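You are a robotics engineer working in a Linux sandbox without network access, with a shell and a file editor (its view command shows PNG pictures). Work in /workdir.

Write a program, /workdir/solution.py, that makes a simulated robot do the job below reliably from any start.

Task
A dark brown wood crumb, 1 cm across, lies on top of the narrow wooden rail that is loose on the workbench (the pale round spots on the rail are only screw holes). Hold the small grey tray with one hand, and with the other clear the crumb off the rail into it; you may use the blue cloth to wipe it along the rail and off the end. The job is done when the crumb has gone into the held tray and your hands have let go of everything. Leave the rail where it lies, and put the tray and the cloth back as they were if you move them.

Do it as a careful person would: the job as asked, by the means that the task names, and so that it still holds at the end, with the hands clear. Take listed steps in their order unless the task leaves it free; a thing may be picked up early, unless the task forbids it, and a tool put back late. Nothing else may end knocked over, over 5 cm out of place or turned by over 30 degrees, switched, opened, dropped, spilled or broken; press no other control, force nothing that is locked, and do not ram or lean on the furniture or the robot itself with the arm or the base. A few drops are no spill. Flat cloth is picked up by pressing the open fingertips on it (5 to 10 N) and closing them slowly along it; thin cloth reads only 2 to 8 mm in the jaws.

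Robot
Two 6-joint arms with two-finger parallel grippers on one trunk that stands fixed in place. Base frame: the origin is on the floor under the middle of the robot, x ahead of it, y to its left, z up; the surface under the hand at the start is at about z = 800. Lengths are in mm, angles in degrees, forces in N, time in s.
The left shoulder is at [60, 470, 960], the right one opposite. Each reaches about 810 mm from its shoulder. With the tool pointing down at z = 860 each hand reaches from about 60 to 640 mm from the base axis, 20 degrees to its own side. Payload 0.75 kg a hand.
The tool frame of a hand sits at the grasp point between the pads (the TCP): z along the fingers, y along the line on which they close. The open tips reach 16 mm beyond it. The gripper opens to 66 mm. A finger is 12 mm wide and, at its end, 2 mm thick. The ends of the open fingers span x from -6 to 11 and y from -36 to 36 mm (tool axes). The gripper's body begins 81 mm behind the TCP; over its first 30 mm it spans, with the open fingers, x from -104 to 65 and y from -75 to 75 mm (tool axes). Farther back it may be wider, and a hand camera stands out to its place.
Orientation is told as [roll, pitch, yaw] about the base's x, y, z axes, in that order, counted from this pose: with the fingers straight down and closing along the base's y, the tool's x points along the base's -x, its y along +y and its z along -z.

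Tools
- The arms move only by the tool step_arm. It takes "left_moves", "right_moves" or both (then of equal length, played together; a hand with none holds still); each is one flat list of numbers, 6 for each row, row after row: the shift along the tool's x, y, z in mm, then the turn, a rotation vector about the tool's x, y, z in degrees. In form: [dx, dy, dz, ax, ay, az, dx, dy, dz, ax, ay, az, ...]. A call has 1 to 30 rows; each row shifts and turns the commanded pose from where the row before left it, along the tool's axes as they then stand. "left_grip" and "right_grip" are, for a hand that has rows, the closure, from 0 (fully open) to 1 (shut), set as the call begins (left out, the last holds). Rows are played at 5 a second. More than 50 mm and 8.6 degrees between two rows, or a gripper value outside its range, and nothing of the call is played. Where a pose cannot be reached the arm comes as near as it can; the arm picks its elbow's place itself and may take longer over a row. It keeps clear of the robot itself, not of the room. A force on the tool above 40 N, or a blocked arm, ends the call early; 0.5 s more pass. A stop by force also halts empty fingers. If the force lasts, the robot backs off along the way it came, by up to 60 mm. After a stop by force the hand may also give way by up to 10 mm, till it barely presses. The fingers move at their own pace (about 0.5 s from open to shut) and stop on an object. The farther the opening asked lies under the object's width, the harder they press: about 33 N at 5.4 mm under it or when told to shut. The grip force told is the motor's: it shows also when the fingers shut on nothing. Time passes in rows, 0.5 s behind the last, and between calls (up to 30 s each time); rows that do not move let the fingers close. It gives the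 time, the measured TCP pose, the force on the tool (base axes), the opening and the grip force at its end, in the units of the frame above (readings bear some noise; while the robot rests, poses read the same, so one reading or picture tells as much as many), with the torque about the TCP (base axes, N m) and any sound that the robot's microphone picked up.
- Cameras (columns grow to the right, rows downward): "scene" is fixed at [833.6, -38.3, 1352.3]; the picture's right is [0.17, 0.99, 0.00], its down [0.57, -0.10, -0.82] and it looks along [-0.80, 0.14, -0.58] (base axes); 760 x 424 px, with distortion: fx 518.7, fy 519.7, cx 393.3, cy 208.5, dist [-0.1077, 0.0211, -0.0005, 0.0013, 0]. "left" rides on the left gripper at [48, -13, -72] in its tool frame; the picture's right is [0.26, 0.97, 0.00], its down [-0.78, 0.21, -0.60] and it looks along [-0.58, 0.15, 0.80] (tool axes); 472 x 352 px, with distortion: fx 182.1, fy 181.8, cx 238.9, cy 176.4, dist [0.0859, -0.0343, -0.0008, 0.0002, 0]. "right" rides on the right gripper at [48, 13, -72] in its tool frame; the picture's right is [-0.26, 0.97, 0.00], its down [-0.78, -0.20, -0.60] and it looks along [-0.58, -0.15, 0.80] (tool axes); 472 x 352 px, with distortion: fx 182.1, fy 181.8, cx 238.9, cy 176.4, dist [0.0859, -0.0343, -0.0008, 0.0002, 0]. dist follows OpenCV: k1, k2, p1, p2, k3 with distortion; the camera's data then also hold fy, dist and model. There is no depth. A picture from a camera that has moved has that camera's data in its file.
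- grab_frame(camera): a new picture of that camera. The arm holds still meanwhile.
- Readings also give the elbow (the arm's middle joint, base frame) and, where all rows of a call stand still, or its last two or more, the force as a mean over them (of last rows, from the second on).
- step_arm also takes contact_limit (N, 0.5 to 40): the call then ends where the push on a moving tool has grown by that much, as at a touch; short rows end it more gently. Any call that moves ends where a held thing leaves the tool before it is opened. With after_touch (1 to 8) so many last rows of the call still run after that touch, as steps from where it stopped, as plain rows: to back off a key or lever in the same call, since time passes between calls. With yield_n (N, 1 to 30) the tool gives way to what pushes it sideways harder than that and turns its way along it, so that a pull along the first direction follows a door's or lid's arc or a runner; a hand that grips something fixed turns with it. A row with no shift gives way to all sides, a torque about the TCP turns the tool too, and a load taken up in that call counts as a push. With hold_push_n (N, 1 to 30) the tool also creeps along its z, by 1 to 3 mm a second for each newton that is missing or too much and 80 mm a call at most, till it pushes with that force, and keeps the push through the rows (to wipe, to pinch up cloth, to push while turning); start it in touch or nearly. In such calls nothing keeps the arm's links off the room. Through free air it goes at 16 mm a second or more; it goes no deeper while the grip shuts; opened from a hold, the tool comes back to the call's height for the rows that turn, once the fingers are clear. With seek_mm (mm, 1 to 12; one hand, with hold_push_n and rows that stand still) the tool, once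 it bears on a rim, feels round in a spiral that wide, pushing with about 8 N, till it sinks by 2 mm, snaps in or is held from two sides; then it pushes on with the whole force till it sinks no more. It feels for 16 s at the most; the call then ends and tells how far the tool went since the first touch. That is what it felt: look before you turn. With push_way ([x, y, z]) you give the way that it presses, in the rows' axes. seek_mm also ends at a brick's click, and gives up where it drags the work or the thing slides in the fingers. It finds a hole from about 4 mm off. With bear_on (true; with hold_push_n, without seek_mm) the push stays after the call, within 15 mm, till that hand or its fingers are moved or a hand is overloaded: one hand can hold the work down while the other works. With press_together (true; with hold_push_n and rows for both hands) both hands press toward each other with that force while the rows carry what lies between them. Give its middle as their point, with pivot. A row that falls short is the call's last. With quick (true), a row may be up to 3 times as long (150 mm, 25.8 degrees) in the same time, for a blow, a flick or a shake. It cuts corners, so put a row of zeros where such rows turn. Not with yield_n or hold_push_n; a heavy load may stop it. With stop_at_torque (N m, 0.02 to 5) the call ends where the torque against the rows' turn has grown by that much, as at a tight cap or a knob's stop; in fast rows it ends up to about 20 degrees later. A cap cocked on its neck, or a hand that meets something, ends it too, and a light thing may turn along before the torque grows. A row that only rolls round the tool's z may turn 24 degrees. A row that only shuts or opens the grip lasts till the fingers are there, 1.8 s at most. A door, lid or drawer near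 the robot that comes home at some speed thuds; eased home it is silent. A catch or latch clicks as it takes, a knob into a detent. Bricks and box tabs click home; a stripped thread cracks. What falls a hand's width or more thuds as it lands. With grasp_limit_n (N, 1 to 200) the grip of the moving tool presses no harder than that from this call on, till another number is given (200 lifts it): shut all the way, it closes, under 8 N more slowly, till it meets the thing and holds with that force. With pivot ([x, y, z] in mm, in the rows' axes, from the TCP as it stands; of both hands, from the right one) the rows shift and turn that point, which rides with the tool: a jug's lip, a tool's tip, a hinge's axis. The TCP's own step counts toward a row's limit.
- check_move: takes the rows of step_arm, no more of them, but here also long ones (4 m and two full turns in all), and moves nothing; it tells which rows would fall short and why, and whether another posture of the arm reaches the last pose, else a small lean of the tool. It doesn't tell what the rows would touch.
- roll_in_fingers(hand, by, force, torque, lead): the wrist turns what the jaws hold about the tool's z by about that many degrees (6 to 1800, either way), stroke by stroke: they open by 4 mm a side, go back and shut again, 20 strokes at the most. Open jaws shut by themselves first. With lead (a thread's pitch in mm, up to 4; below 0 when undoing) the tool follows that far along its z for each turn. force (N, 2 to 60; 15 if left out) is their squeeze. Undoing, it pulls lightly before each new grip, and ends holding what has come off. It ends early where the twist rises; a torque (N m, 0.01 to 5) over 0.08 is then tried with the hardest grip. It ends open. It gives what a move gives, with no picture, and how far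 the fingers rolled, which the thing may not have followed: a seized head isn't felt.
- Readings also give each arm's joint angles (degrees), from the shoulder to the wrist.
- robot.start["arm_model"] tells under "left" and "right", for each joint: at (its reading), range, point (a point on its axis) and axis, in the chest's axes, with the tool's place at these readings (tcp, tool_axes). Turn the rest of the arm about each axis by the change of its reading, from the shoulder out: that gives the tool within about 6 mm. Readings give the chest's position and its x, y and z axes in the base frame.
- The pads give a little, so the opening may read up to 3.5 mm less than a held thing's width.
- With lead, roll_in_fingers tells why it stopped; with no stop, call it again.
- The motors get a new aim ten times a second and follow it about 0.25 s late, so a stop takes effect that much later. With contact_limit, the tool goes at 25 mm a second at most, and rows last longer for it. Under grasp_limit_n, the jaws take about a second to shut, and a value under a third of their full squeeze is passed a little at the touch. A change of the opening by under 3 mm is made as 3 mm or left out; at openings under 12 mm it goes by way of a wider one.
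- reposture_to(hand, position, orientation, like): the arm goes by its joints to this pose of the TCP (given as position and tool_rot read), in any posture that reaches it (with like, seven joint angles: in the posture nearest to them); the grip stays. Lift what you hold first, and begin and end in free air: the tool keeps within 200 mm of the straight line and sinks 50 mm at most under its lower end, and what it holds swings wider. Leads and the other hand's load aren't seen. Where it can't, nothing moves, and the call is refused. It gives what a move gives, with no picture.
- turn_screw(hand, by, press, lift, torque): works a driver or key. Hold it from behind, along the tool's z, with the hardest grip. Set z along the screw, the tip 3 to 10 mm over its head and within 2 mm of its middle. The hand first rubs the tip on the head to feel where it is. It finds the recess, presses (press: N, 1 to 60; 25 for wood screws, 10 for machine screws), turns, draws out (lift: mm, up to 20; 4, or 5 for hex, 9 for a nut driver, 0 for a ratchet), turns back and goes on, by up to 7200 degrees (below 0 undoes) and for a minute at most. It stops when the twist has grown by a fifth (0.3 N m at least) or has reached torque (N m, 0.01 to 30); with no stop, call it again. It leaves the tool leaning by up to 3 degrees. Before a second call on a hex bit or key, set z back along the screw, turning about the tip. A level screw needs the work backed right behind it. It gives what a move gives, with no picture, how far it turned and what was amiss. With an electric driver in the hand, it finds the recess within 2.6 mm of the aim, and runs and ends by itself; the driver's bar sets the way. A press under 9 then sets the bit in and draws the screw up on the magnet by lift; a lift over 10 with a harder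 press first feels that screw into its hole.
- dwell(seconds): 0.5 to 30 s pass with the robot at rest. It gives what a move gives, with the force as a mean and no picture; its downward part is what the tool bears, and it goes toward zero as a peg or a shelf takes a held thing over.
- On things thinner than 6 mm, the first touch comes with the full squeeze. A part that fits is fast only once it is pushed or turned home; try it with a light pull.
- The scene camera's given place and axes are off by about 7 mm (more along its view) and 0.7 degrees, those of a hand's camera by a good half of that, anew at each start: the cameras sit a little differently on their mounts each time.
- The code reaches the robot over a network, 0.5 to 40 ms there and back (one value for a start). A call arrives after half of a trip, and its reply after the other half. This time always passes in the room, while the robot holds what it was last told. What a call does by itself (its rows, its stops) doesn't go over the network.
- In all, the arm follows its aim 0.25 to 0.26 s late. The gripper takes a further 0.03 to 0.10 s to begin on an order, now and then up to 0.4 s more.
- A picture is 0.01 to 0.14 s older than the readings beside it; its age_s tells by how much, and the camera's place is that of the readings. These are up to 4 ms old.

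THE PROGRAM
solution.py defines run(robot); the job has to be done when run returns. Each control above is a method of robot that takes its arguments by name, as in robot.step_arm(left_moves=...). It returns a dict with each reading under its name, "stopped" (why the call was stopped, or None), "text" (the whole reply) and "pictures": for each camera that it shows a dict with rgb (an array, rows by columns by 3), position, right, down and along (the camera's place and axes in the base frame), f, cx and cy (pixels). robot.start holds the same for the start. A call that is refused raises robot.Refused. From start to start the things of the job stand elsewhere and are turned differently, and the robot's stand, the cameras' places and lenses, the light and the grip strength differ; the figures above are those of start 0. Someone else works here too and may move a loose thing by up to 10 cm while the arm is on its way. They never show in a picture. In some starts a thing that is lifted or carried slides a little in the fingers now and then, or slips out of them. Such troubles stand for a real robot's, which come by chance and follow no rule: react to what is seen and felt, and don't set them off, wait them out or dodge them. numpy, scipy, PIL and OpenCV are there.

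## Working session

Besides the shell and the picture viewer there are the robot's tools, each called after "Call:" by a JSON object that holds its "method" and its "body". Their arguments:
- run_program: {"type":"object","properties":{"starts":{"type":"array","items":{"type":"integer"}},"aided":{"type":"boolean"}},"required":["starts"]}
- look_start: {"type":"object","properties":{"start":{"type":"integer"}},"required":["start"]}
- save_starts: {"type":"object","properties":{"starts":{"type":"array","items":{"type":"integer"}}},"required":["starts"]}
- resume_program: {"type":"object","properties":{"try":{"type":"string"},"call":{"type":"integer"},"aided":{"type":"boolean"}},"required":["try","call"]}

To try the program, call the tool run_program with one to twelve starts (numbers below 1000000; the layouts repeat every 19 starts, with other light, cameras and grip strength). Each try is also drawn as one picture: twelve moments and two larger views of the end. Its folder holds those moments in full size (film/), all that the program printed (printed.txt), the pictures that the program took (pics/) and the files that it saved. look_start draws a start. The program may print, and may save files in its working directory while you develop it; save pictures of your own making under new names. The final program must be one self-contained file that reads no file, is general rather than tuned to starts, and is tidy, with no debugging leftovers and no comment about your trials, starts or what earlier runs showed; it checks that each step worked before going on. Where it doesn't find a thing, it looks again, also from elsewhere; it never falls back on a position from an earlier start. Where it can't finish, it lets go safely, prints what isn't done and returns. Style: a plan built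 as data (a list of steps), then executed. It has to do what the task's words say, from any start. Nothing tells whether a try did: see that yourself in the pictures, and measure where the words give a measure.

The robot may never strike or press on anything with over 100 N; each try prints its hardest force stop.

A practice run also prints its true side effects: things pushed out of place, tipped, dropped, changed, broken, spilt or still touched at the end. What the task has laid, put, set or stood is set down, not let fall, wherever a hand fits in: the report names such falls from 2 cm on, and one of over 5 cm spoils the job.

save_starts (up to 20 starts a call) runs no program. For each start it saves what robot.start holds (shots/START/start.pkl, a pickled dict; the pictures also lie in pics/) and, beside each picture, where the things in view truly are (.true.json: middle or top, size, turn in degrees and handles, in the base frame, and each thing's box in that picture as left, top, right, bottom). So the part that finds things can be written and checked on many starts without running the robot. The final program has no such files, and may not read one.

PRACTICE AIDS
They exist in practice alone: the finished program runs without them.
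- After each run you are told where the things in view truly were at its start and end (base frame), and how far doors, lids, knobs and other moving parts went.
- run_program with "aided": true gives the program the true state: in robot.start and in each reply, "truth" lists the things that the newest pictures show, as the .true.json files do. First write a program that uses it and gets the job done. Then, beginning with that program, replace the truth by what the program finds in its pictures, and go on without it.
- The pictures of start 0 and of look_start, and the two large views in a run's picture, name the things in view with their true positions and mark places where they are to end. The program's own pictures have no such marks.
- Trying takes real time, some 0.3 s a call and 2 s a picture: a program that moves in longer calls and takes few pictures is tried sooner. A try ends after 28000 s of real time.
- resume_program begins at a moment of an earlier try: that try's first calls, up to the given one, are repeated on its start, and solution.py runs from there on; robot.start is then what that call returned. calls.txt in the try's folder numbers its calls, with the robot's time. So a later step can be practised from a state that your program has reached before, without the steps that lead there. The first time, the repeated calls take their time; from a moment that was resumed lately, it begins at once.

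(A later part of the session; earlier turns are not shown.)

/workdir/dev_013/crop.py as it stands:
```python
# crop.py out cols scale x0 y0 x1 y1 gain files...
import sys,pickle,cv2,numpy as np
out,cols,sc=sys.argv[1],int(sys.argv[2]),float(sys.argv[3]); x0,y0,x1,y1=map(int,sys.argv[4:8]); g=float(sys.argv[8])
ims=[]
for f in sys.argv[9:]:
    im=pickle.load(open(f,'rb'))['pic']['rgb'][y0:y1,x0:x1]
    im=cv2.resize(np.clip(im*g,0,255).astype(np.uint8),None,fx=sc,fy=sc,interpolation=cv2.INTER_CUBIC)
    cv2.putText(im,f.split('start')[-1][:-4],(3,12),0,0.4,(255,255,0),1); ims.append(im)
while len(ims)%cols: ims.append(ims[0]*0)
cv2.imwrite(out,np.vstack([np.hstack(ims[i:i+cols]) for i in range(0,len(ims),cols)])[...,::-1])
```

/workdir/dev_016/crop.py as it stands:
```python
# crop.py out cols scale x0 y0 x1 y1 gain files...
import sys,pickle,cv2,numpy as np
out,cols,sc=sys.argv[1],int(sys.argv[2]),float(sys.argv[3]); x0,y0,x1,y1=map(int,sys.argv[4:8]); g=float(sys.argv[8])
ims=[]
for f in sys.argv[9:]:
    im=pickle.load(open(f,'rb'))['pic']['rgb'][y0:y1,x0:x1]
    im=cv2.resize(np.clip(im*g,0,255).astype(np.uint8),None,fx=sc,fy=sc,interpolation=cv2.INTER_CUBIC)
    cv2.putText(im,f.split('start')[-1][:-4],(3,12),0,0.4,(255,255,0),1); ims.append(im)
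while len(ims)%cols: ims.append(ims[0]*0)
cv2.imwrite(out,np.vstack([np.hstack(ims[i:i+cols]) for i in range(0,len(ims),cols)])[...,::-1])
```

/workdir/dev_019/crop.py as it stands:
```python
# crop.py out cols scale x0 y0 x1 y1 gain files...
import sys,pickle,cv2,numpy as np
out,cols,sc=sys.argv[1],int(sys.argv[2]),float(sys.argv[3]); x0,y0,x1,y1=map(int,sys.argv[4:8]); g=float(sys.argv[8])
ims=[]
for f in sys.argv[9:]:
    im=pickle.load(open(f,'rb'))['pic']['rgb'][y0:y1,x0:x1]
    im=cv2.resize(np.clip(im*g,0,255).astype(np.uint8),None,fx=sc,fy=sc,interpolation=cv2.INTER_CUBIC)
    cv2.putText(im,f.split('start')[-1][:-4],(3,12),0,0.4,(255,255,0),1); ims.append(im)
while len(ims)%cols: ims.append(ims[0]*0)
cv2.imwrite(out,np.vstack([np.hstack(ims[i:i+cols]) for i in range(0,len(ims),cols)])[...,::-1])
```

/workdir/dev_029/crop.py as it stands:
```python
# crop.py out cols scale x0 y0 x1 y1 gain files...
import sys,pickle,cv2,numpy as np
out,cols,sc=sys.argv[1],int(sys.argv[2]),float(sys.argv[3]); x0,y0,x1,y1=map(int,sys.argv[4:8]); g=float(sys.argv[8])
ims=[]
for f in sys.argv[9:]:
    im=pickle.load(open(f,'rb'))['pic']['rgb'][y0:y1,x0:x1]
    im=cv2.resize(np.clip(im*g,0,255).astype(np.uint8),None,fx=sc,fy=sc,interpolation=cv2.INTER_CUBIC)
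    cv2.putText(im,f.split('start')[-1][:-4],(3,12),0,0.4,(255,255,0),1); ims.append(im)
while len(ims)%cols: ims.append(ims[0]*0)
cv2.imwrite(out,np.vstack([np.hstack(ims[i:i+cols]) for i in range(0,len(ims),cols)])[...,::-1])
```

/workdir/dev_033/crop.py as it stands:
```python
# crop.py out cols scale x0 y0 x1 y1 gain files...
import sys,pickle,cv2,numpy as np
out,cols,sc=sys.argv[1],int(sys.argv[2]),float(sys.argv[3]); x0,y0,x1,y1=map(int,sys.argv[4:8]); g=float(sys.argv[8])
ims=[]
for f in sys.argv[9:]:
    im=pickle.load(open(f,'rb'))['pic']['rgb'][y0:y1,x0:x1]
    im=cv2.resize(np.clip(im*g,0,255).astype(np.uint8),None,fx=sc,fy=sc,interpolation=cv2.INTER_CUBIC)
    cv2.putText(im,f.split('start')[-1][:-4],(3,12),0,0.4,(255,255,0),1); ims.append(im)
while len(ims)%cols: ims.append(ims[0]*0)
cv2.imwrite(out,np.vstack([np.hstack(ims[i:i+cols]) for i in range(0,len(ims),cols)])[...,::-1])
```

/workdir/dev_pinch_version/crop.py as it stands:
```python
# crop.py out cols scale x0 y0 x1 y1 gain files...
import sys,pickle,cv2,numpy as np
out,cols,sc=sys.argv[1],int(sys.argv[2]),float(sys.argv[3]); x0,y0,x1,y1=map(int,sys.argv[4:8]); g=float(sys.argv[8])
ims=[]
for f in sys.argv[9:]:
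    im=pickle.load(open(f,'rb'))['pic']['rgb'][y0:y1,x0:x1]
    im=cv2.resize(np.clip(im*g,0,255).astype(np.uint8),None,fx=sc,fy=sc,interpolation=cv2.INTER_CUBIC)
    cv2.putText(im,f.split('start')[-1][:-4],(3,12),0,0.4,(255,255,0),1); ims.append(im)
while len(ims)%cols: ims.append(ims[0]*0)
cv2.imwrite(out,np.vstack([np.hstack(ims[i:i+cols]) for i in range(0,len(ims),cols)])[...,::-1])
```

Call:
{"method": "run_program", "body": {"starts": [200,201,202,203,204,205,206,207,208,209,210,211]}}

```text
start 200: the program ran to its end; ended at 108 s after 102 calls; force stops 0; side effects: none; picture: runs/035_start200/film.png
truly, at the start (base frame, mm): screw tray middle [504.0, 97.0, 816.0], turned 3.0 degrees; bung chip middle [470.0, -30.0, 840.0], turned 90.0 degrees; microfibre cloth middle [499.0, 401.0, 803.0], its own corners [[686.0, 256.0, 804.0], [643.0, 577.0, 803.0], [323.0, 540.0, 804.0], [365.0, 220.0, 803.0]], 100% lying open; aft toe rail middle [470.0, -300.0, 819.0], turned 90.0 degrees; toe rail screw middle [738.0, 293.0, 807.0], turned 90.0 degrees
truly, at the end (base frame, mm): screw tray middle [505.0, 96.0, 816.0], turned 3.0 degrees; bung chip middle [502.0, 72.0, 806.0], turned 66.0 degrees; aft toe rail middle [470.0, -299.0, 819.0], turned 90.0 degrees; spare pack release button middle [523.0, -390.0, 825.0], slid to -0.0 (shut 0.0, open 4.0); flat pry bar middle [675.0, -131.0, 812.0], turned 90.0 degrees; microfibre cloth middle [499.0, 401.0, 803.0], its own corners [[686.0, 256.0, 804.0], [643.0, 577.0, 803.0], [323.0, 540.0, 804.0], [365.0, 220.0, 803.0]], 100% lying open; battery pack middle [580.0, -390.0, 822.0], turned 180.0 degrees; toe rail screw middle [738.0, 293.0, 807.0], turned 90.0 degrees; forward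 toe rail middle [738.0, -352.0, 819.0], turned 90.0 degrees; battery charger middle [610.0, -535.0, 824.0], turned 90.0 degrees
truly, parts that move: spare pack release button slides from 0 (shut) to 4 (open) mm: -0 at the start, -0 to -0 on the way, -0 at the end
Done: the crumb is in the tray, and the tray is back in its place.

start 201: the program ran to its end; ended at 124 s after 115 calls; force stops 0; side effects: none; picture: runs/035_start201/film.png
truly, at the start (base frame, mm): screw tray middle [309.0, 93.0, 816.0], turned -43.0 degrees; bung chip middle [420.0, -30.0, 840.0], turned 90.0 degrees; aft toe rail middle [420.0, -300.0, 819.0], turned 90.0 degrees; flat pry bar middle [625.0, -131.0, 812.0], turned 90.0 degrees; spare pack release button middle [473.0, -390.0, 825.0], slid to -0.0 (shut 0.0, open 4.0); battery pack middle [530.0, -390.0, 822.0], turned 180.0 degrees; microfibre cloth middle [449.0, 401.0, 803.0], its own corners [[636.0, 256.0, 804.0], [593.0, 577.0, 803.0], [273.0, 540.0, 804.0], [315.0, 220.0, 803.0]], 100% lying open
truly, at the end (base frame, mm): screw tray middle [312.0, 89.0, 816.0], turned -42.0 degrees; bung chip middle [289.0, 75.0, 806.0], turned -121.0 degrees; aft toe rail middle [419.0, -299.0, 819.0], turned 90.0 degrees; flat pry bar middle [625.0, -131.0, 812.0], turned 90.0 degrees; spare pack release button middle [473.0, -390.0, 825.0], slid to -0.0 (shut 0.0, open 4.0); battery pack middle [530.0, -390.0, 822.0], turned 180.0 degrees; microfibre cloth middle [449.0, 401.0, 803.0], its own corners [[636.0, 256.0, 804.0], [593.0, 577.0, 803.0], [273.0, 540.0, 804.0], [315.0, 220.0, 803.0]], 100% lying open; forward toe rail middle [688.0, -352.0, 819.0], turned 90.0 degrees; battery charger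 middle [560.0, -535.0, 824.0], turned 90.0 degrees
truly, parts that move: spare pack release button slides from 0 (shut) to 4 (open) mm: -0 at the start, -0 to -0 on the way, -0 at the end
Done: the crumb is in the tray, and the tray is back in its place.

start 202: the program ran to its end; ended at 115 s after 100 calls; force stops 0; side effects: none; picture: runs/035_start202/film.png
truly, at the start (base frame, mm): screw tray middle [305.0, 153.0, 816.0], turned -162.0 degrees; bung chip middle [420.0, -30.0, 840.0], turned 90.0 degrees; microfibre cloth middle [449.0, 401.0, 803.0], its own corners [[636.0, 256.0, 804.0], [593.0, 577.0, 803.0], [272.0, 540.0, 804.0], [315.0, 220.0, 803.0]], 100% lying open; aft toe rail middle [420.0, -300.0, 819.0], turned 90.0 degrees; flat pry bar middle [625.0, -131.0, 812.0], turned 90.0 degrees; toe rail screw middle [688.0, 62.0, 807.0], turned 90.0 degrees; toe rail screw middle [688.0, 293.0, 807.0], turned 90.0 degrees; spare pack release button middle [473.0, -390.0, 825.0], slid to -0.0 (shut 0.0, open 4.0); battery pack middle [530.0, -390.0, 822.0], turned -180.0 degrees; toe rail screw middle [688.0, 523.0, 807.0], turned 90.0 degrees
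truly, at the end (base frame, mm): screw tray middle [302.0, 153.0, 816.0], turned -160.0 degrees; bung chip middle [253.0, 129.0, 806.0], turned 178.0 degrees; aft toe rail middle [419.0, -299.0, 819.0], turned 90.0 degrees; flat pry bar middle [625.0, -131.0, 812.0], turned 90.0 degrees; spare pack release button middle [473.0, -390.0, 825.0], slid to -0.0 (shut 0.0, open 4.0); microfibre cloth middle [449.0, 401.0, 803.0], its own corners [[636.0, 256.0, 804.0], [593.0, 577.0, 803.0], [272.0, 540.0, 804.0], [315.0, 220.0, 803.0]], 100% lying open; battery pack middle [530.0, -390.0, 822.0], turned -180.0 degrees; forward toe rail middle [688.0, -352.0, 819.0], turned 90.0 degrees; battery charger middle [560.0, -535.0, 824.0], turned 90.0 degrees
truly, parts that move: spare pack release button slides from 0 (shut) to 4 (open) mm: -0 at the start, -0 to -0 on the way, -0 at the end
Done: the crumb is in the tray, and the tray is back in its place.

start 203: the program ran to its end; ended at 112 s after 107 calls; force stops 0; side effects: none; picture: runs/035_start203/film.png
truly, at the start (base frame, mm): screw tray middle [565.0, 155.0, 816.0], turned -156.0 degrees; aft toe rail middle [470.0, -300.0, 819.0], turned 90.0 degrees; flat pry bar middle [675.0, -131.0, 812.0], turned 90.0 degrees; microfibre cloth middle [499.0, 401.0, 803.0], its own corners [[686.0, 256.0, 804.0], [643.0, 577.0, 803.0], [323.0, 540.0, 804.0], [365.0, 220.0, 803.0]], 100% lying open; spare pack release button middle [523.0, -390.0, 825.0], slid to -0.0 (shut 0.0, open 4.0); battery pack middle [580.0, -390.0, 822.0], turned 180.0 degrees
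truly, at the end (base frame, mm): screw tray middle [565.0, 153.0, 816.0], turned -156.0 degrees; bung chip middle [571.0, 114.0, 806.0], turned 1.0 degrees; aft toe rail middle [470.0, -302.0, 819.0], turned 90.0 degrees; toe rail screw middle [738.0, 293.0, 807.0], turned 90.0 degrees; microfibre cloth middle [499.0, 401.0, 803.0], its own corners [[686.0, 256.0, 804.0], [643.0, 577.0, 803.0], [323.0, 540.0, 804.0], [365.0, 220.0, 803.0]], 100% lying open; spare pack release button middle [523.0, -390.0, 825.0], slid to -0.0 (shut 0.0, open 4.0); flat pry bar middle [675.0, -131.0, 812.0], turned 90.0 degrees; toe rail screw middle [738.0, 62.0, 807.0], turned 90.0 degrees; battery pack middle [580.0, -390.0, 822.0], turned 180.0 degrees; sanding block middle [805.0, 310.0, 815.0], turned 92.0 degrees; long screwdriver middle [795.0, 19.0, 813.0], turned -92.0 degrees; forward toe rail middle [738.0, -352.0, 819.0], turned 90.0 degrees; toe rail screw middle [738.0, 523.0, 807.0], turned 90.0 degrees; sponge middle [810.0, 500.0, 816.0]; battery charger middle [610.0, -535.0, 824.0], turned 90.0 degrees; oil pot middle [960.0, 95.0, 828.0], turned 90.0 degrees
truly, parts that move: spare pack release button slides from 0 (shut) to 4 (open) mm: -0 at the start, -0 to -0 on the way, -0 at the end
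Done: the crumb is in the tray, and the tray is back in its place.

start 204: the program ran to its end; ended at 114 s after 102 calls; force stops 0; side effects: none; picture: runs/035_start204/film.png
truly, at the start (base frame, mm): screw tray middle [511.0, 113.0, 816.0], turned 44.0 degrees; aft toe rail middle [420.0, -300.0, 819.0], turned 90.0 degrees; microfibre cloth middle [449.0, 401.0, 803.0], its own corners [[636.0, 256.0, 804.0], [593.0, 577.0, 803.0], [272.0, 540.0, 804.0], [315.0, 220.0, 803.0]], 100% lying open
truly, at the end (base frame, mm): screw tray middle [511.0, 110.0, 816.0], turned 44.0 degrees; bung chip middle [520.0, 82.0, 806.0], turned 132.0 degrees; aft toe rail middle [420.0, -299.0, 819.0], turned 90.0 degrees; toe rail screw middle [688.0, 293.0, 807.0], turned 90.0 degrees; flat pry bar middle [625.0, -131.0, 812.0], turned 90.0 degrees; spare pack release button middle [473.0, -390.0, 825.0], slid to -0.0 (shut 0.0, open 4.0); toe rail screw middle [688.0, 62.0, 807.0], turned 90.0 degrees; microfibre cloth middle [449.0, 401.0, 803.0], its own corners [[636.0, 256.0, 804.0], [593.0, 577.0, 803.0], [272.0, 540.0, 804.0], [315.0, 220.0, 803.0]], 100% lying open; battery pack middle [530.0, -390.0, 822.0], turned -180.0 degrees; long screwdriver middle [745.0, 19.0, 813.0], turned -92.0 degrees; forward toe rail middle [688.0, -352.0, 819.0], turned 90.0 degrees; battery charger middle [560.0, -535.0, 824.0], turned 90.0 degrees; rubber mallet middle [795.0, -390.0, 825.0], turned 93.0 degrees
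truly, parts that move: spare pack release button slides from 0 (shut) to 4 (open) mm: -0 at the start, -0 to -0 on the way, -0 at the end
Done: the crumb is in the tray, and the tray is back in its place.

start 205: the program ran to its end; ended at 94 s after 81 calls; force stops 0; side effects: none; picture: runs/035_start205/film.png
truly, at the start (base frame, mm): screw tray middle [328.0, 136.0, 816.0], turned -102.0 degrees; bung chip middle [420.0, -80.0, 840.0], turned 90.0 degrees; microfibre cloth middle [449.0, 350.0, 803.0], its own corners [[637.0, 206.0, 804.0], [593.0, 527.0, 803.0], [272.0, 488.0, 804.0], [318.0, 170.0, 807.0]], 100% lying open; aft toe rail middle [420.0, -350.0, 819.0], turned 90.0 degrees; flat pry bar middle [625.0, -181.0, 812.0], turned 90.0 degrees
truly, at the end (base frame, mm): screw tray middle [327.0, 134.0, 816.0], turned -101.0 degrees; bung chip middle [320.0, 110.0, 806.0], turned 94.0 degrees; aft toe rail middle [420.0, -349.0, 819.0], turned 90.0 degrees; microfibre cloth middle [447.0, 346.0, 803.0], its own corners [[634.0, 203.0, 805.0], [590.0, 524.0, 803.0], [270.0, 481.0, 804.0], [320.0, 166.0, 807.0]], 100% lying open; flat pry bar middle [625.0, -181.0, 812.0], turned 90.0 degrees; spare pack release button middle [473.0, -440.0, 825.0], slid to -0.0 (shut 0.0, open 4.0); battery pack middle [530.0, -440.0, 822.0], turned 180.0 degrees; forward toe rail middle [688.0, -402.0, 819.0], turned 90.0 degrees; toe rail screw middle [688.0, 243.0, 807.0], turned 90.0 degrees; battery charger middle [560.0, -585.0, 824.0], turned 90.0 degrees
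truly, parts that move: spare pack release button slides from 0 (shut) to 4 (open) mm: -0 at the start, -0 to -0 on the way, -0 at the end
Done: the crumb is in the tray, and the tray is back in its place.

start 206: the program ran to its end; ended at 118 s after 115 calls; force stops 0; side effects: none; picture: runs/035_start206/film.png
truly, at the start (base frame, mm): screw tray middle [368.0, 105.0, 816.0], turned -19.0 degrees; bung chip middle [420.0, -30.0, 840.0], turned 90.0 degrees; aft toe rail middle [420.0, -300.0, 819.0], turned 90.0 degrees; microfibre cloth middle [449.0, 401.0, 803.0], its own corners [[636.0, 256.0, 804.0], [593.0, 577.0, 803.0], [272.0, 540.0, 804.0], [315.0, 220.0, 803.0]], 100% lying open; flat pry bar middle [625.0, -131.0, 812.0], turned 90.0 degrees; toe rail screw middle [688.0, 293.0, 807.0], turned 90.0 degrees; toe rail screw middle [688.0, 62.0, 807.0], turned 90.0 degrees; battery pack middle [530.0, -390.0, 822.0], turned -180.0 degrees
truly, at the end (base frame, mm): screw tray middle [369.0, 102.0, 816.0], turned -18.0 degrees; bung chip middle [362.0, 65.0, 806.0], turned 47.0 degrees; aft toe rail middle [420.0, -300.0, 819.0], turned 90.0 degrees; flat pry bar middle [625.0, -131.0, 812.0], turned 90.0 degrees; spare pack release button middle [473.0, -390.0, 825.0], slid to -0.0 (shut 0.0, open 4.0); battery pack middle [530.0, -390.0, 822.0], turned -180.0 degrees; microfibre cloth middle [449.0, 401.0, 803.0], its own corners [[636.0, 256.0, 804.0], [593.0, 577.0, 803.0], [272.0, 540.0, 804.0], [315.0, 220.0, 803.0]], 100% lying open; forward toe rail middle [688.0, -352.0, 819.0], turned 90.0 degrees; toe rail screw middle [688.0, 293.0, 807.0], turned 90.0 degrees; toe rail screw middle [688.0, 62.0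, 807.0], turned 90.0 degrees; battery charger middle [560.0, -535.0, 824.0], turned 90.0 degrees; rubber mallet middle [795.0, -390.0, 825.0], turned 93.0 degrees; long screwdriver middle [745.0, 19.0, 813.0], turned -92.0 degrees; sanding block middle [755.0, 310.0, 815.0], turned 92.0 degrees
truly, parts that move: spare pack release button slides from 0 (shut) to 4 (open) mm: -0 at the start, -0 to -0 on the way, -0 at the end
Done: the crumb is in the tray, and the tray is back in its place.

start 207: the program ran to its end; ended at 394 s after 348 calls; force stops 0; side effects: none; picture: runs/035_start207/film.png
truly, at the start (base frame, mm): screw tray middle [323.0, 132.0, 816.0], turned 24.0 degrees; bung chip middle [420.0, -80.0, 840.0], turned 90.0 degrees; aft toe rail middle [420.0, -350.0, 819.0], turned 90.0 degrees; flat pry bar middle [625.0, -181.0, 812.0], turned 90.0 degrees; microfibre cloth middle [449.0, 350.0, 803.0], its own corners [[636.0, 206.0, 804.0], [593.0, 527.0, 803.0], [272.0, 489.0, 804.0], [316.0, 172.0, 807.0]], 100% lying open; spare pack release button middle [473.0, -440.0, 825.0], slid to -0.0 (shut 0.0, open 4.0); battery pack middle [530.0, -440.0, 822.0], turned 180.0 degrees; toe rail screw middle [688.0, 12.0, 807.0], turned 90.0 degrees
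truly, at the end (base frame, mm): screw tray middle [326.0, 133.0, 819.0], turned 27.0 degrees; aft toe rail middle [420.0, -349.0, 819.0], turned 90.0 degrees; spare pack release button middle [473.0, -440.0, 825.0], slid to -0.0 (shut 0.0, open 4.0); battery pack middle [530.0, -440.0, 822.0], turned 180.0 degrees; microfibre cloth middle [445.0, 343.0, 803.0], its own corners [[623.0, 200.0, 805.0], [586.0, 522.0, 803.0], [267.0, 471.0, 804.0], [321.0, 175.0, 813.0]], 98% lying open; flat pry bar middle [625.0, -181.0, 812.0], turned 90.0 degrees; forward toe rail middle [688.0, -402.0, 819.0], turned 90.0 degrees; battery charger middle [560.0, -585.0, 824.0], turned 90.0 degrees
truly, parts that move: spare pack release button slides from 0 (shut) to 4 (open) mm: -0 at the start, -0 to -0 on the way, -0 at the end
Setback (set the crumb in the tray): the tray has slid in the fingers
Setback (set the slid tray down): the right hand was stopped on its way
Setback (take hold of the tray): the tray has slid in the fingers
Setback (set the crumb in the tray): the crumb has slipped out of the fingers
Setback (pick up the fallen crumb): the crumb has moved
Setback (pick up the fallen crumb): the crumb is not where it was seen
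Setback (find the crumb): the crumb is not to be seen
Setback (find the crumb): the crumb is not to be seen
Setback (find the crumb): the crumb is not to be seen
Setback (find the crumb): the crumb is not to be seen
Setback (find the crumb): the crumb is not to be seen
Setback (find the crumb): the crumb is not to be seen
Setback (find the crumb): the crumb is not to be seen
Setback (find the crumb): the crumb is not to be seen
Not done: could not move the tray out of the way. The crumb is not in the tray.

start 208: the program ran to its end; ended at 148 s after 136 calls; force stops 0; side effects: none; picture: runs/035_start208/film.png
truly, at the start (base frame, mm): screw tray middle [365.0, 78.0, 816.0], turned -129.0 degrees; aft toe rail middle [470.0, -350.0, 819.0], turned 90.0 degrees; microfibre cloth middle [499.0, 351.0, 803.0], its own corners [[686.0, 206.0, 804.0], [643.0, 527.0, 803.0], [323.0, 490.0, 804.0], [365.0, 170.0, 803.0]], 100% lying open; flat pry bar middle [675.0, -181.0, 812.0], turned 90.0 degrees; spare pack release button middle [523.0, -440.0, 825.0], slid to -0.0 (shut 0.0, open 4.0)
truly, at the end (base frame, mm): screw tray middle [368.0, 77.0, 816.0], turned -129.0 degrees; bung chip middle [350.0, 58.0, 807.0], turned 23.0 degrees; aft toe rail middle [469.0, -350.0, 819.0], turned 90.0 degrees; flat pry bar middle [675.0, -181.0, 812.0], turned 90.0 degrees; spare pack release button middle [523.0, -440.0, 825.0], slid to -0.0 (shut 0.0, open 4.0); microfibre cloth middle [499.0, 351.0, 803.0], its own corners [[686.0, 206.0, 804.0], [643.0, 527.0, 803.0], [323.0, 490.0, 804.0], [365.0, 170.0, 803.0]], 100% lying open; battery pack middle [580.0, -440.0, 822.0], turned 180.0 degrees; forward toe rail middle [738.0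, -402.0, 819.0], turned 90.0 degrees; toe rail screw middle [738.0, 12.0, 807.0], turned 90.0 degrees; toe rail screw middle [738.0, 243.0, 807.0], turned 90.0 degrees; battery charger middle [610.0, -585.0, 824.0], turned 90.0 degrees
truly, parts that move: spare pack release button slides from 0 (shut) to 4 (open) mm: -0 at the start, -0 to -0 on the way, -0 at the end
Setback (bring the tray to the rail): the tray has slid in the fingers
Done: the crumb is in the tray, and the tray is back in its place.

start 209: the program ran to its end; ended at 249 s after 258 calls; force stops 0; side effects: none; picture: runs/035_start209/film.png
truly, at the start (base frame, mm): screw tray middle [367.0, 100.0, 816.0], turned -166.0 degrees; bung chip middle [420.0, -30.0, 840.0], turned 90.0 degrees; microfibre cloth middle [449.0, 401.0, 803.0], its own corners [[636.0, 256.0, 804.0], [593.0, 577.0, 803.0], [273.0, 540.0, 804.0], [315.0, 220.0, 803.0]], 100% lying open; aft toe rail middle [420.0, -300.0, 819.0], turned 90.0 degrees; toe rail screw middle [688.0, 293.0, 807.0], turned 90.0 degrees; flat pry bar middle [625.0, -131.0, 812.0], turned 90.0 degrees
truly, at the end (base frame, mm): screw tray middle [371.0, 97.0, 816.0], turned -165.0 degrees; bung chip middle [382.0, 68.0, 806.0], turned 54.0 degrees; aft toe rail middle [419.0, -300.0, 819.0], turned 90.0 degrees; flat pry bar middle [625.0, -131.0, 812.0], turned 90.0 degrees; spare pack release button middle [473.0, -390.0, 825.0], slid to -0.0 (shut 0.0, open 4.0); microfibre cloth middle [449.0, 401.0, 803.0], its own corners [[636.0, 256.0, 804.0], [593.0, 577.0, 803.0], [273.0, 540.0, 804.0], [315.0, 220.0, 803.0]], 100% lying open; battery pack middle [530.0, -390.0, 822.0], turned 180.0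 degrees; forward toe rail middle [688.0, -352.0, 819.0], turned 90.0 degrees; long screwdriver middle [745.0, 19.0, 813.0], turned -92.0 degrees; battery charger middle [560.0, -535.0, 824.0], turned 90.0 degrees; rubber mallet middle [795.0, -390.0, 825.0], turned 93.0 degrees
truly, parts that move: spare pack release button slides from 0 (shut) to 4 (open) mm: -0 at the start, -0 to -0 on the way, -0 at the end
Setback (sweep the crumb into the tray): the crumb has moved
Setback (sweep the crumb into the tray): the crumb has moved
Setback (put the tray back): the tray has slid in the fingers
Done: the crumb is in the tray, and the tray is back in its place.

start 210: the program ran to its end; ended at 106 s after 100 calls; force stops 0; side effects: none; picture: runs/035_start210/film.png
truly, at the start (base frame, mm): screw tray middle [410.0, 134.0, 816.0], turned 152.0 degrees; bung chip middle [420.0, -30.0, 840.0], turned 90.0 degrees; microfibre cloth middle [449.0, 401.0, 803.0], its own corners [[636.0, 256.0, 804.0], [593.0, 577.0, 803.0], [273.0, 540.0, 804.0], [315.0, 220.0, 803.0]], 100% lying open; aft toe rail middle [420.0, -300.0, 819.0], turned 90.0 degrees; toe rail screw middle [688.0, 293.0, 807.0], turned 90.0 degrees; flat pry bar middle [625.0, -131.0, 812.0], turned 90.0 degrees
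truly, at the end (base frame, mm): screw tray middle [408.0, 134.0, 816.0], turned 152.0 degrees; bung chip middle [391.0, 111.0, 806.0], turned 58.0 degrees; aft toe rail middle [420.0, -300.0, 819.0], turned 90.0 degrees; microfibre cloth middle [449.0, 401.0, 803.0], its own corners [[636.0, 256.0, 804.0], [593.0, 577.0, 803.0], [273.0, 540.0, 804.0], [315.0, 220.0, 803.0]], 100% lying open; flat pry bar middle [625.0, -131.0, 812.0], turned 90.0 degrees; spare pack release button middle [473.0, -390.0, 825.0], slid to -0.0 (shut 0.0, open 4.0); battery pack middle [530.0, -390.0, 822.0], turned 180.0 degrees; forward toe rail middle [688.0, -352.0, 819.0], turned 90.0 degrees; battery charger middle [560.0, -535.0, 824.0], turned 90.0 degrees
truly, parts that move: spare pack release button slides from 0 (shut) to 4 (open) mm: -0 at the start, -0 to -0 on the way, -0 at the end
Done: the crumb is in the tray, and the tray is back in its place.

start 211: the program ran to its end; ended at 113 s after 101 calls; force stops 0; side effects: none; picture: runs/035_start211/film.png
truly, at the start (base frame, mm): screw tray middle [526.0, 69.0, 816.0], turned -142.0 degrees; bung chip middle [420.0, -80.0, 840.0], turned 90.0 degrees; microfibre cloth middle [449.0, 351.0, 803.0], its own corners [[636.0, 206.0, 804.0], [593.0, 527.0, 803.0], [273.0, 490.0, 804.0], [315.0, 170.0, 803.0]], 100% lying open; aft toe rail middle [420.0, -350.0, 819.0], turned 90.0 degrees; flat pry bar middle [625.0, -181.0, 812.0], turned 90.0 degrees; toe rail screw middle [688.0, 243.0, 807.0], turned 90.0 degrees; spare pack release button middle [473.0, -440.0, 825.0], slid to -0.0 (shut 0.0, open 4.0); sanding block middle [755.0, 260.0, 815.0], turned 92.0 degrees; toe rail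 screw middle [688.0, 12.0, 807.0], turned 90.0 degrees; battery pack middle [530.0, -440.0, 822.0], turned 180.0 degrees; long screwdriver middle [745.0, -31.0, 813.0], turned -92.0 degrees
truly, at the end (base frame, mm): screw tray middle [525.0, 67.0, 816.0], turned -142.0 degrees; bung chip middle [555.0, 42.0, 807.0], turned 35.0 degrees; aft toe rail middle [419.0, -350.0, 819.0], turned 90.0 degrees; toe rail screw middle [688.0, 243.0, 807.0], turned 90.0 degrees; toe rail screw middle [688.0, 12.0, 807.0], turned 90.0 degrees; flat pry bar middle [625.0, -181.0, 812.0], turned 90.0 degrees; spare pack release button middle [473.0, -440.0, 825.0], slid to -0.0 (shut 0.0, open 4.0); microfibre cloth middle [449.0, 351.0, 803.0], its own corners [[636.0, 206.0, 804.0], [593.0, 527.0, 803.0], [273.0, 490.0, 804.0], [315.0, 170.0, 803.0]], 100% lying open; long screwdriver middle [745.0, -31.0, 813.0], turned -92.0 degrees; battery pack middle [530.0, -440.0, 822.0], turned 180.0 degrees; forward toe rail middle [688.0, -402.0, 819.0], turned 90.0 degrees; battery charger middle [560.0, -585.0, 824.0], turned 90.0 degrees; rubber mallet middle [795.0, -440.0, 825.0], turned 93.0 degrees
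truly, parts that move: spare pack release button slides from 0 (shut) to 4 (open) mm: -0 at the start, -0 to -0 on the way, -0 at the end
Done: the crumb is in the tray, and the tray is back in its place.
```

```bash
cd /workdir; grep -nE "STEP|SETBACK|STOP|choice|in hand|grip right" runs/035_start207/log.txt | head -75 | cut -c1-200
```

```text
1:STEP find the rail
7:STEP find the tray
15:STEP take hold of the tray
16:grip choice [ 26.  -43.5  10. ] -162 lean 27 merit 35.9
33:in hand True width 1.9 [ 26.  -43.1  11.9] lean 27.5
34:STEP bring the tray to the rail
39:in hand True width 1.9 [ 25.4 -43.1  14. ] lean 28.4
40:STEP find the crumb
45:STEP pick the crumb off the rail
46:grip right 19.0 -> 19.2
79:grip right 0.0 -> 4.6
80:grip right 0.0 -> 4.8
83:STEP set the crumb in the tray
84:drop choice 15 29 11.9
90:in hand True width 1.9 [ 24.8 -43.3  27.2] lean 29.9
91:SETBACK the tray has slid in the fingers
92:STEP set the slid tray down
94:STOP right stopped in row 10 (right hand): the held thing left the tool; the commanded pose is now the measured one
95:SETBACK the right hand was stopped on its way
96:STEP set the slid tray down
107:STEP find the tray
116:STEP take hold of the tray
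117:grip choice [ 26.  -43.5  10. ] -122 lean 34 merit 37.9
134:in hand True width 1.9 [ 23.3 -43.8  27.8] lean 33.9
135:SETBACK the tray has slid in the fingers
136:STEP set the slid tray down
145:STEP find the tray
154:STEP take hold of the tray
155:grip choice [ 26.  -43.5  10. ] -122 lean 34 merit 37.9
172:in hand True width 1.9 [ 26.2 -43.1  11.6] lean 33.2
173:STEP bring the tray to the rail
178:in hand True width 1.9 [ 26.3 -43.1  11.6] lean 33.3
179:STEP set the crumb in the tray
180:drop choice 15 29 12.5
186:in hand True width 1.9 [ 26.3 -43.   11.5] lean 33.3
187:SETBACK the crumb has slipped out of the fingers
190:in hand True width 1.9 [ 26.3 -43.1  11.6] lean 33.2
191:STEP find the crumb
193:grip right 66.0 -> 66.0
201:in hand True width 1.9 [ 26.2 -43.   11.5] lean 33.2
205:STEP move the tray out of the way
209:in hand True width 1.9 [ 26.7 -43.1  11.5] lean 33.4
210:STEP pick up the fallen crumb
211:grip right 19.0 -> 18.7
212:pinch choice -5 10 1 21.5 ((-91.84845059968023), (80.11348459494532))
221:SETBACK the crumb has moved
224:in hand True width 1.9 [ 26.5 -43.1  11.5] lean 33.2
225:STEP pick up the fallen crumb
227:grip right 19.0 -> 18.7
228:pinch choice -5 10 1 22.1 ((-89.44101822471181), (81.1397991642976))
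234:SETBACK the crumb is not where it was seen
237:in hand True width 1.9 [ 26.4 -43.1  11.5] lean 33.2
238:STEP find the crumb
240:grip right 66.0 -> 65.5
286:SETBACK the crumb is not to be seen
289:in hand True width 1.9 [ 26.6 -43.   11.5] lean 33.3
290:STEP bring the tray to the rail
295:in hand True width 1.9 [ 26.4 -43.   11.5] lean 33.3
296:STEP find the crumb
304:in hand True width 1.9 [ 26.3 -43.   11.6] lean 33.3
320:in hand True width 1.9 [ 26.2 -43.   11.5] lean 33.3
336:in hand True width 1.9 [ 26.2 -43.   11.5] lean 33.4
352:in hand True width 1.9 [ 26.2 -43.   11.5] lean 33.4
366:SETBACK the crumb is not to be seen
369:in hand True width 1.9 [ 26.6 -43.2  11.7] lean 33.4
370:STEP move the tray out of the way
374:in hand True width 1.9 [ 27.5 -43.5  11.9] lean 33.7
375:STEP find the crumb
421:SETBACK the crumb is not to be seen
424:in hand True width 1.9 [ 26.9 -43.1  11.5] lean 33.5
425:STEP bring the tray to the rail
430:in hand True width 1.9 [ 26.3 -43.5  12.8] lean 38.2
431:STEP find the crumb
439:in hand True width 1.9 [ 29.  -44.9  14.1] lean 38.6
455:in hand True width 1.9 [ 29.3 -45.1  14.3] lean 38.7
```

View /workdir/runs/035_start207/film.png

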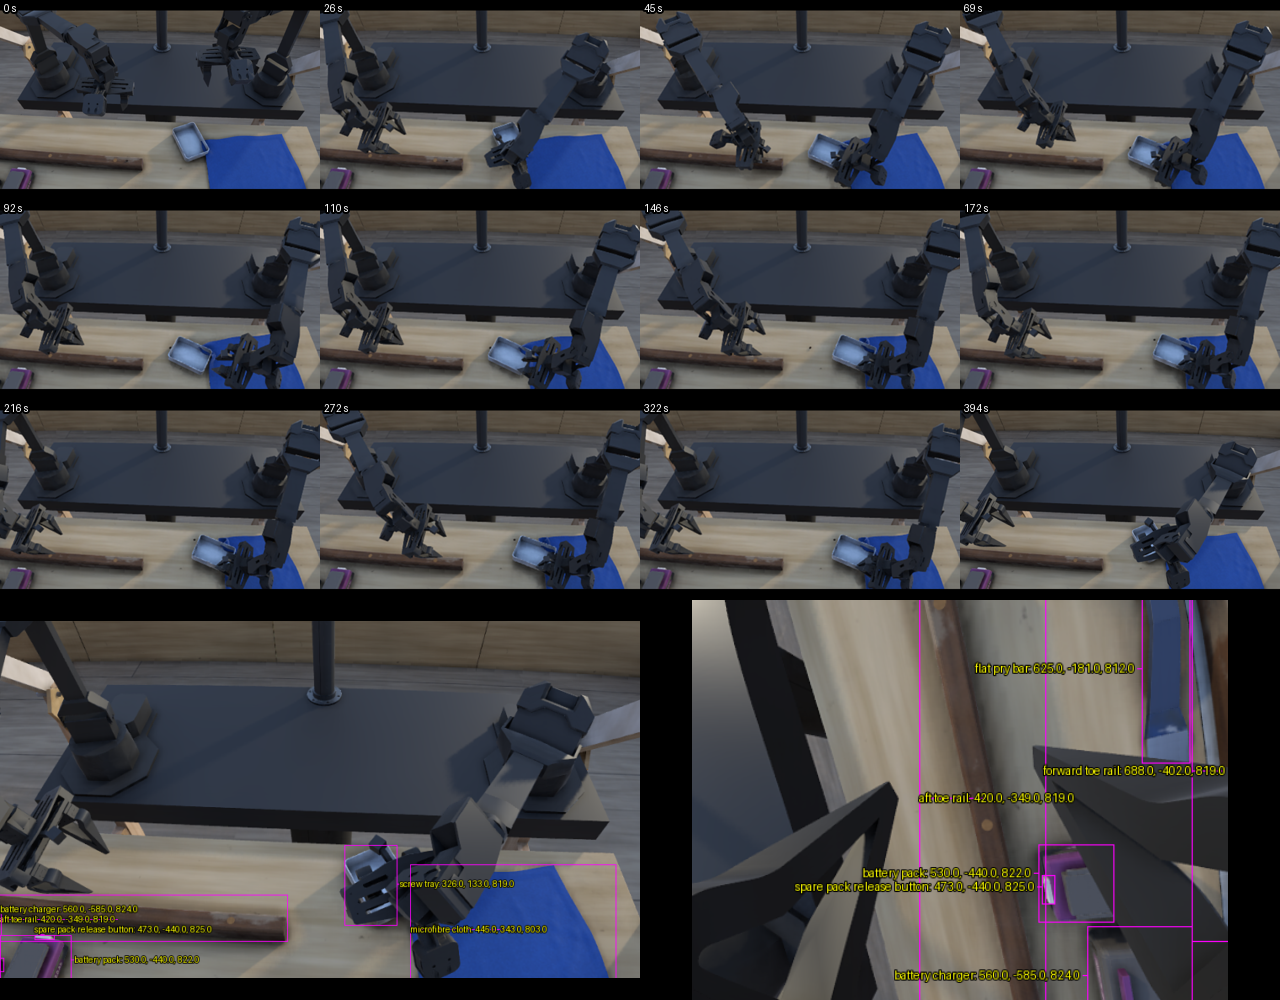

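```bash
cd /workdir; sed -n '78,96p;186,246p' runs/035_start207/log.txt | cut -c1-200; cat runs/035_start207/printed.txt | head -5; grep -iE "thud|sound" runs/035_start207/calls.txt | head
```

```text
PINCH 0.1 miss [ 0.1 -0.8  1.4] 
grip right 0.0 -> 4.6
grip right 0.0 -> 4.8
move right [419.9 -79.4 851.4] err [-0.4  0.  -0.4] q [ 45.  36.  73.   6.  64. 134.] off [ 0.  -0.1  0.3 -0.  -0.2 -0.1]
move right [419.5 -79.3 864. ] err [-1.2 -0.8  0.1] q [ 45.  35.  73.   6.  66. 134.] off [-0.   0.   0.1 -0.1 -0.2 -0.1]
STEP set the crumb in the tray
drop choice 15 29 11.9
move right [332.3  59.8 872. ] err [ 2.3 -0.1 -1.2] q [ 60.  34.  78.  11.  40. 157.] off [ 0.1 -0.2  0.4  0.2 -0.4 -0. ]
LOOK 15 right 
locate_tray [(0.99)] [374.1 132.4 808.9] 66.5 tilt [-1.6 -1.1]
LOOK 16 left 
held fit 0.94
in hand True width 1.9 [ 24.8 -43.3  27.2] lean 29.9
SETBACK the tray has slid in the fingers
STEP set the slid tray down
move right [334.3  59.8 875. ] err [-0.3 -0.7 -1.3] q [ 60.  34.  78.  11.  41. 158.] off [ 0.  -0.2  0.4  0.4 -0.5 -0.2]
STOP right stopped in row 10 (right hand): the held thing left the tool; the commanded pose is now the measured one
SETBACK the right hand was stopped on its way
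STEP set the slid tray down
in hand True width 1.9 [ 26.3 -43.   11.5] lean 33.3
SETBACK the crumb has slipped out of the fingers
LOOK 32 left 
held fit 0.95
in hand True width 1.9 [ 26.3 -43.1  11.6] lean 33.2
STEP find the crumb
move right [334.4  57.3 875. ] err [ 1.  -0.5 -1.4] q [ 60.  34.  78.  11.  42. 156.] off [-0.  -0.1 -0.1  0.4 -0.2  0. ]
grip right 66.0 -> 66.0
move right [420.9 -80.7 948. ] err [-0.5  2.3  1.1] q [ 38.  22.  83.  28.  58. 117.] off [-0.2 -0.1  0.   0.5 -0.1 -0.3]
LOOK 33 right 
rail (([421.3, -26.2, 838. ]), (88.8), True)
spots on rail [(0.08, ([98.2, -5.2])), (0.06, ([202.6,   7. ])), (0.05, ([155.4,  -0.2]))]
spots on bench [(1.0, ([343.1,  67.3, 802.5])), (0.1, ([418.5, -15.2, 802.5])), (0.09, ([436.3, -21.9, 802.5]))]
LOOK 34 left 
held fit 0.95
in hand True width 1.9 [ 26.2 -43.   11.5] lean 33.2
locate_tray [(1.0)] [376.3 132.4 825.1] 65.5 tilt [ 1.4 -0.6]
inside [(0.46, ([34.6, 36.1]), 0.85), (0.32, ([-62.6, -33.2]), 0.49), (0.14, ([-58.9,  42.6]), 0.52)]
inside [(0.35, ([-44.3,  40.6]), 0.55), (0.15, ([-46. ,  21.1]), 0.62), (0.14, ([-55.5, -41.6]), 0.26)]
STEP move the tray out of the way
move left [427.1 222.9 829. ] err [ 2.8 -4.4  4.2] q [19. 31. 95. 38. 65. 60.] off [-0.1 -0.9  0.6  0.2 -0.8  0.3]
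LOOK 35 left 
held fit 0.88
in hand True width 1.9 [ 26.7 -43.1  11.5] lean 33.4
STEP pick up the fallen crumb
grip right 19.0 -> 18.7
pinch choice -5 10 1 21.5 ((-91.84845059968023), (80.11348459494532))
move right [340.8  46.  855. ] err [0.5 0.5 0.7] q [ 60.  46.  54.   4.  70. 155.] off [-0.2 -0.2  0.2  0.4 -0.2 -0.2]
LOOK 36 right 
rail None
spots on rail []
spots on bench [(1.03, ([342. ,  64.9, 802.5])), (0.04, ([248.8,  37.5, 802.5])), (0.04, ([423.8, -11.6, 802.5]))]
move right [339.7  43.6 818. ] err [1.1 1.8 3.3] q [ 60.  48.  59.   4.  64. 155.] off [-0.2 -0.   0.2  0.6 -0.  -0.3]
LOOK 37 right 
near []
SETBACK the crumb has moved
LOOK 38 left 
held fit 0.88
in hand True width 1.9 [ 26.5 -43.1  11.5] lean 33.2
STEP pick up the fallen crumb
move right [340.9  45.4 875. ] err [ 0.3 -0.1 -1.4] q [ 60.  45.  53.   4.  72. 155.] off [-0.2 -0.2  0.4  0.5 -0.2 -0.3]
grip right 19.0 -> 18.7
pinch choice -5 10 1 22.1 ((-89.44101822471181), (81.1397991642976))
move right [339.7  43.6 855. ] err [0.  0.6 1.3] q [ 60.  45.  56.   4.  69. 155.] off [-0.2 -0.1  0.2  0.6  0.1 -0.4]
LOOK 39 right 
rail None
spots on rail []
spots on bench [(0.05, ([424.4, -15.1, 802.5])), (0.05, ([392. ,   7.6, 802.5])), (0.04, ([248.9,  34.5, 802.5]))]
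SETBACK the crumb is not where it was seen
LOOK 40 left 
held fit 0.89
in hand True width 1.9 [ 26.4 -43.1  11.5] lean 33.2
STEP find the crumb
move right [339.   43.6 875. ] err [-0.9 -0.7 -2.1] q [ 60.  45.  54.   4.  73. 155.] off [-0.2 -0.3  0.5  0.5 -0.3 -0.4]
grip right 66.0 -> 65.5
move right [420.1 -81.2 948. ] err [-1.3 -1.1  2.5] q [ 38.  21.  85.  27.  57. 118.] off [-0.3  0.1  0.1  0.5  0.  -0.5]
LOOK 41 right 
rail (([421.5, -26. , 838. ]), (88.7), True)
spots on rail [(0.08, ([97.1, -8.5])), (0.06, ([202.4,   7.2])), (0.05, ([88.8,  8.4]))]
spots on bench [(0.23, ([438.3, -32.8, 802.5])), (0.17, ([435.4, -19.5, 802.5])), (0.09, ([412.3, -14. , 802.5]))]
move right [ 407.5 -115.7  898. ] err [1.3 0.4 3.2] q [ 35.  20.  97.  33.  49. 108.] off [-0.1  0.2  0.4  0.4 -0.4 -0.5]
Setback (set the crumb in the tray): the tray has slid in the fingers
Setback (set the slid tray down): the right hand was stopped on its way
Setback (take hold of the tray): the tray has slid in the fingers
Setback (set the crumb in the tray): the crumb has slipped out of the fingers
Setback (pick up the fallen crumb): the crumb has moved
```

```bash
cd /workdir; d=runs/035_start207; python3 dev/crop.py /tmp/a.png 3 1.1 0 0 472 352 1.3 $d/v033_right.pkl $d/v036_right.pkl $d/v037_right.pkl $d/v039_right.pkl $d/v041_right.pkl $d/v038_left.pkl; grep -n "" $d/calls.txt | sed -n '135,160p' | cut -c1-170
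```

```text
135:135 161.5 s grab_frame
136:136 162.9 s step_arm
137:137 164.0 s step_arm
138:138 166.4 s step_arm
139:139 166.4 s grab_frame
140:140 168.1 s step_arm
141:141 168.1 s grab_frame
142:142 170.0 s step_arm
143:143 170.0 s grab_frame
144:144 172.5 s step_arm
145:145 172.5 s grab_frame
146:146 174.9 s step_arm
147:147 174.9 s grab_frame
148:148 177.1 s step_arm
149:149 177.2 s grab_frame
150:150 179.2 s step_arm
151:151 179.2 s grab_frame
152:152 182.2 s step_arm
153:153 182.3 s grab_frame
154:154 184.3 s step_arm
155:155 184.4 s grab_frame
156:156 185.7 s dwell
157:157 185.7 s grab_frame
158:158 186.9 s step_arm
159:159 189.6 s step_arm
160:160 189.7 s grab_frame
```

View /tmp/a.png

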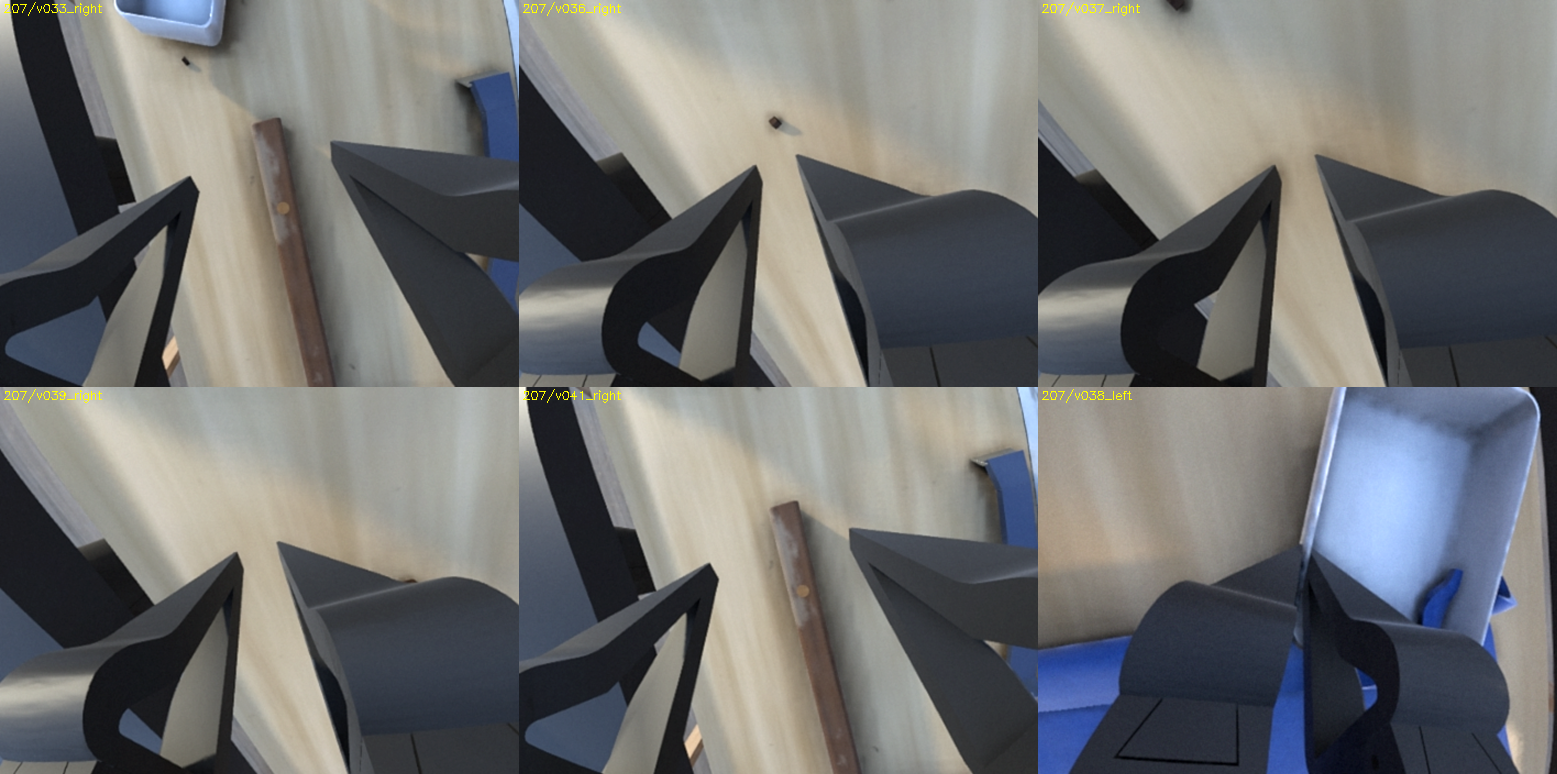

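```bash
cd /workdir; d=runs/035_start207; python3 dev/crop.py /tmp/a.png 4 0.8 0 0 472 352 1.3 $d/v04[2-9]_right.pkl $(ls $d/v*_left.pkl | tail -3) $d/v05[2-4]_right.pkl
```

```text
(no output)
```

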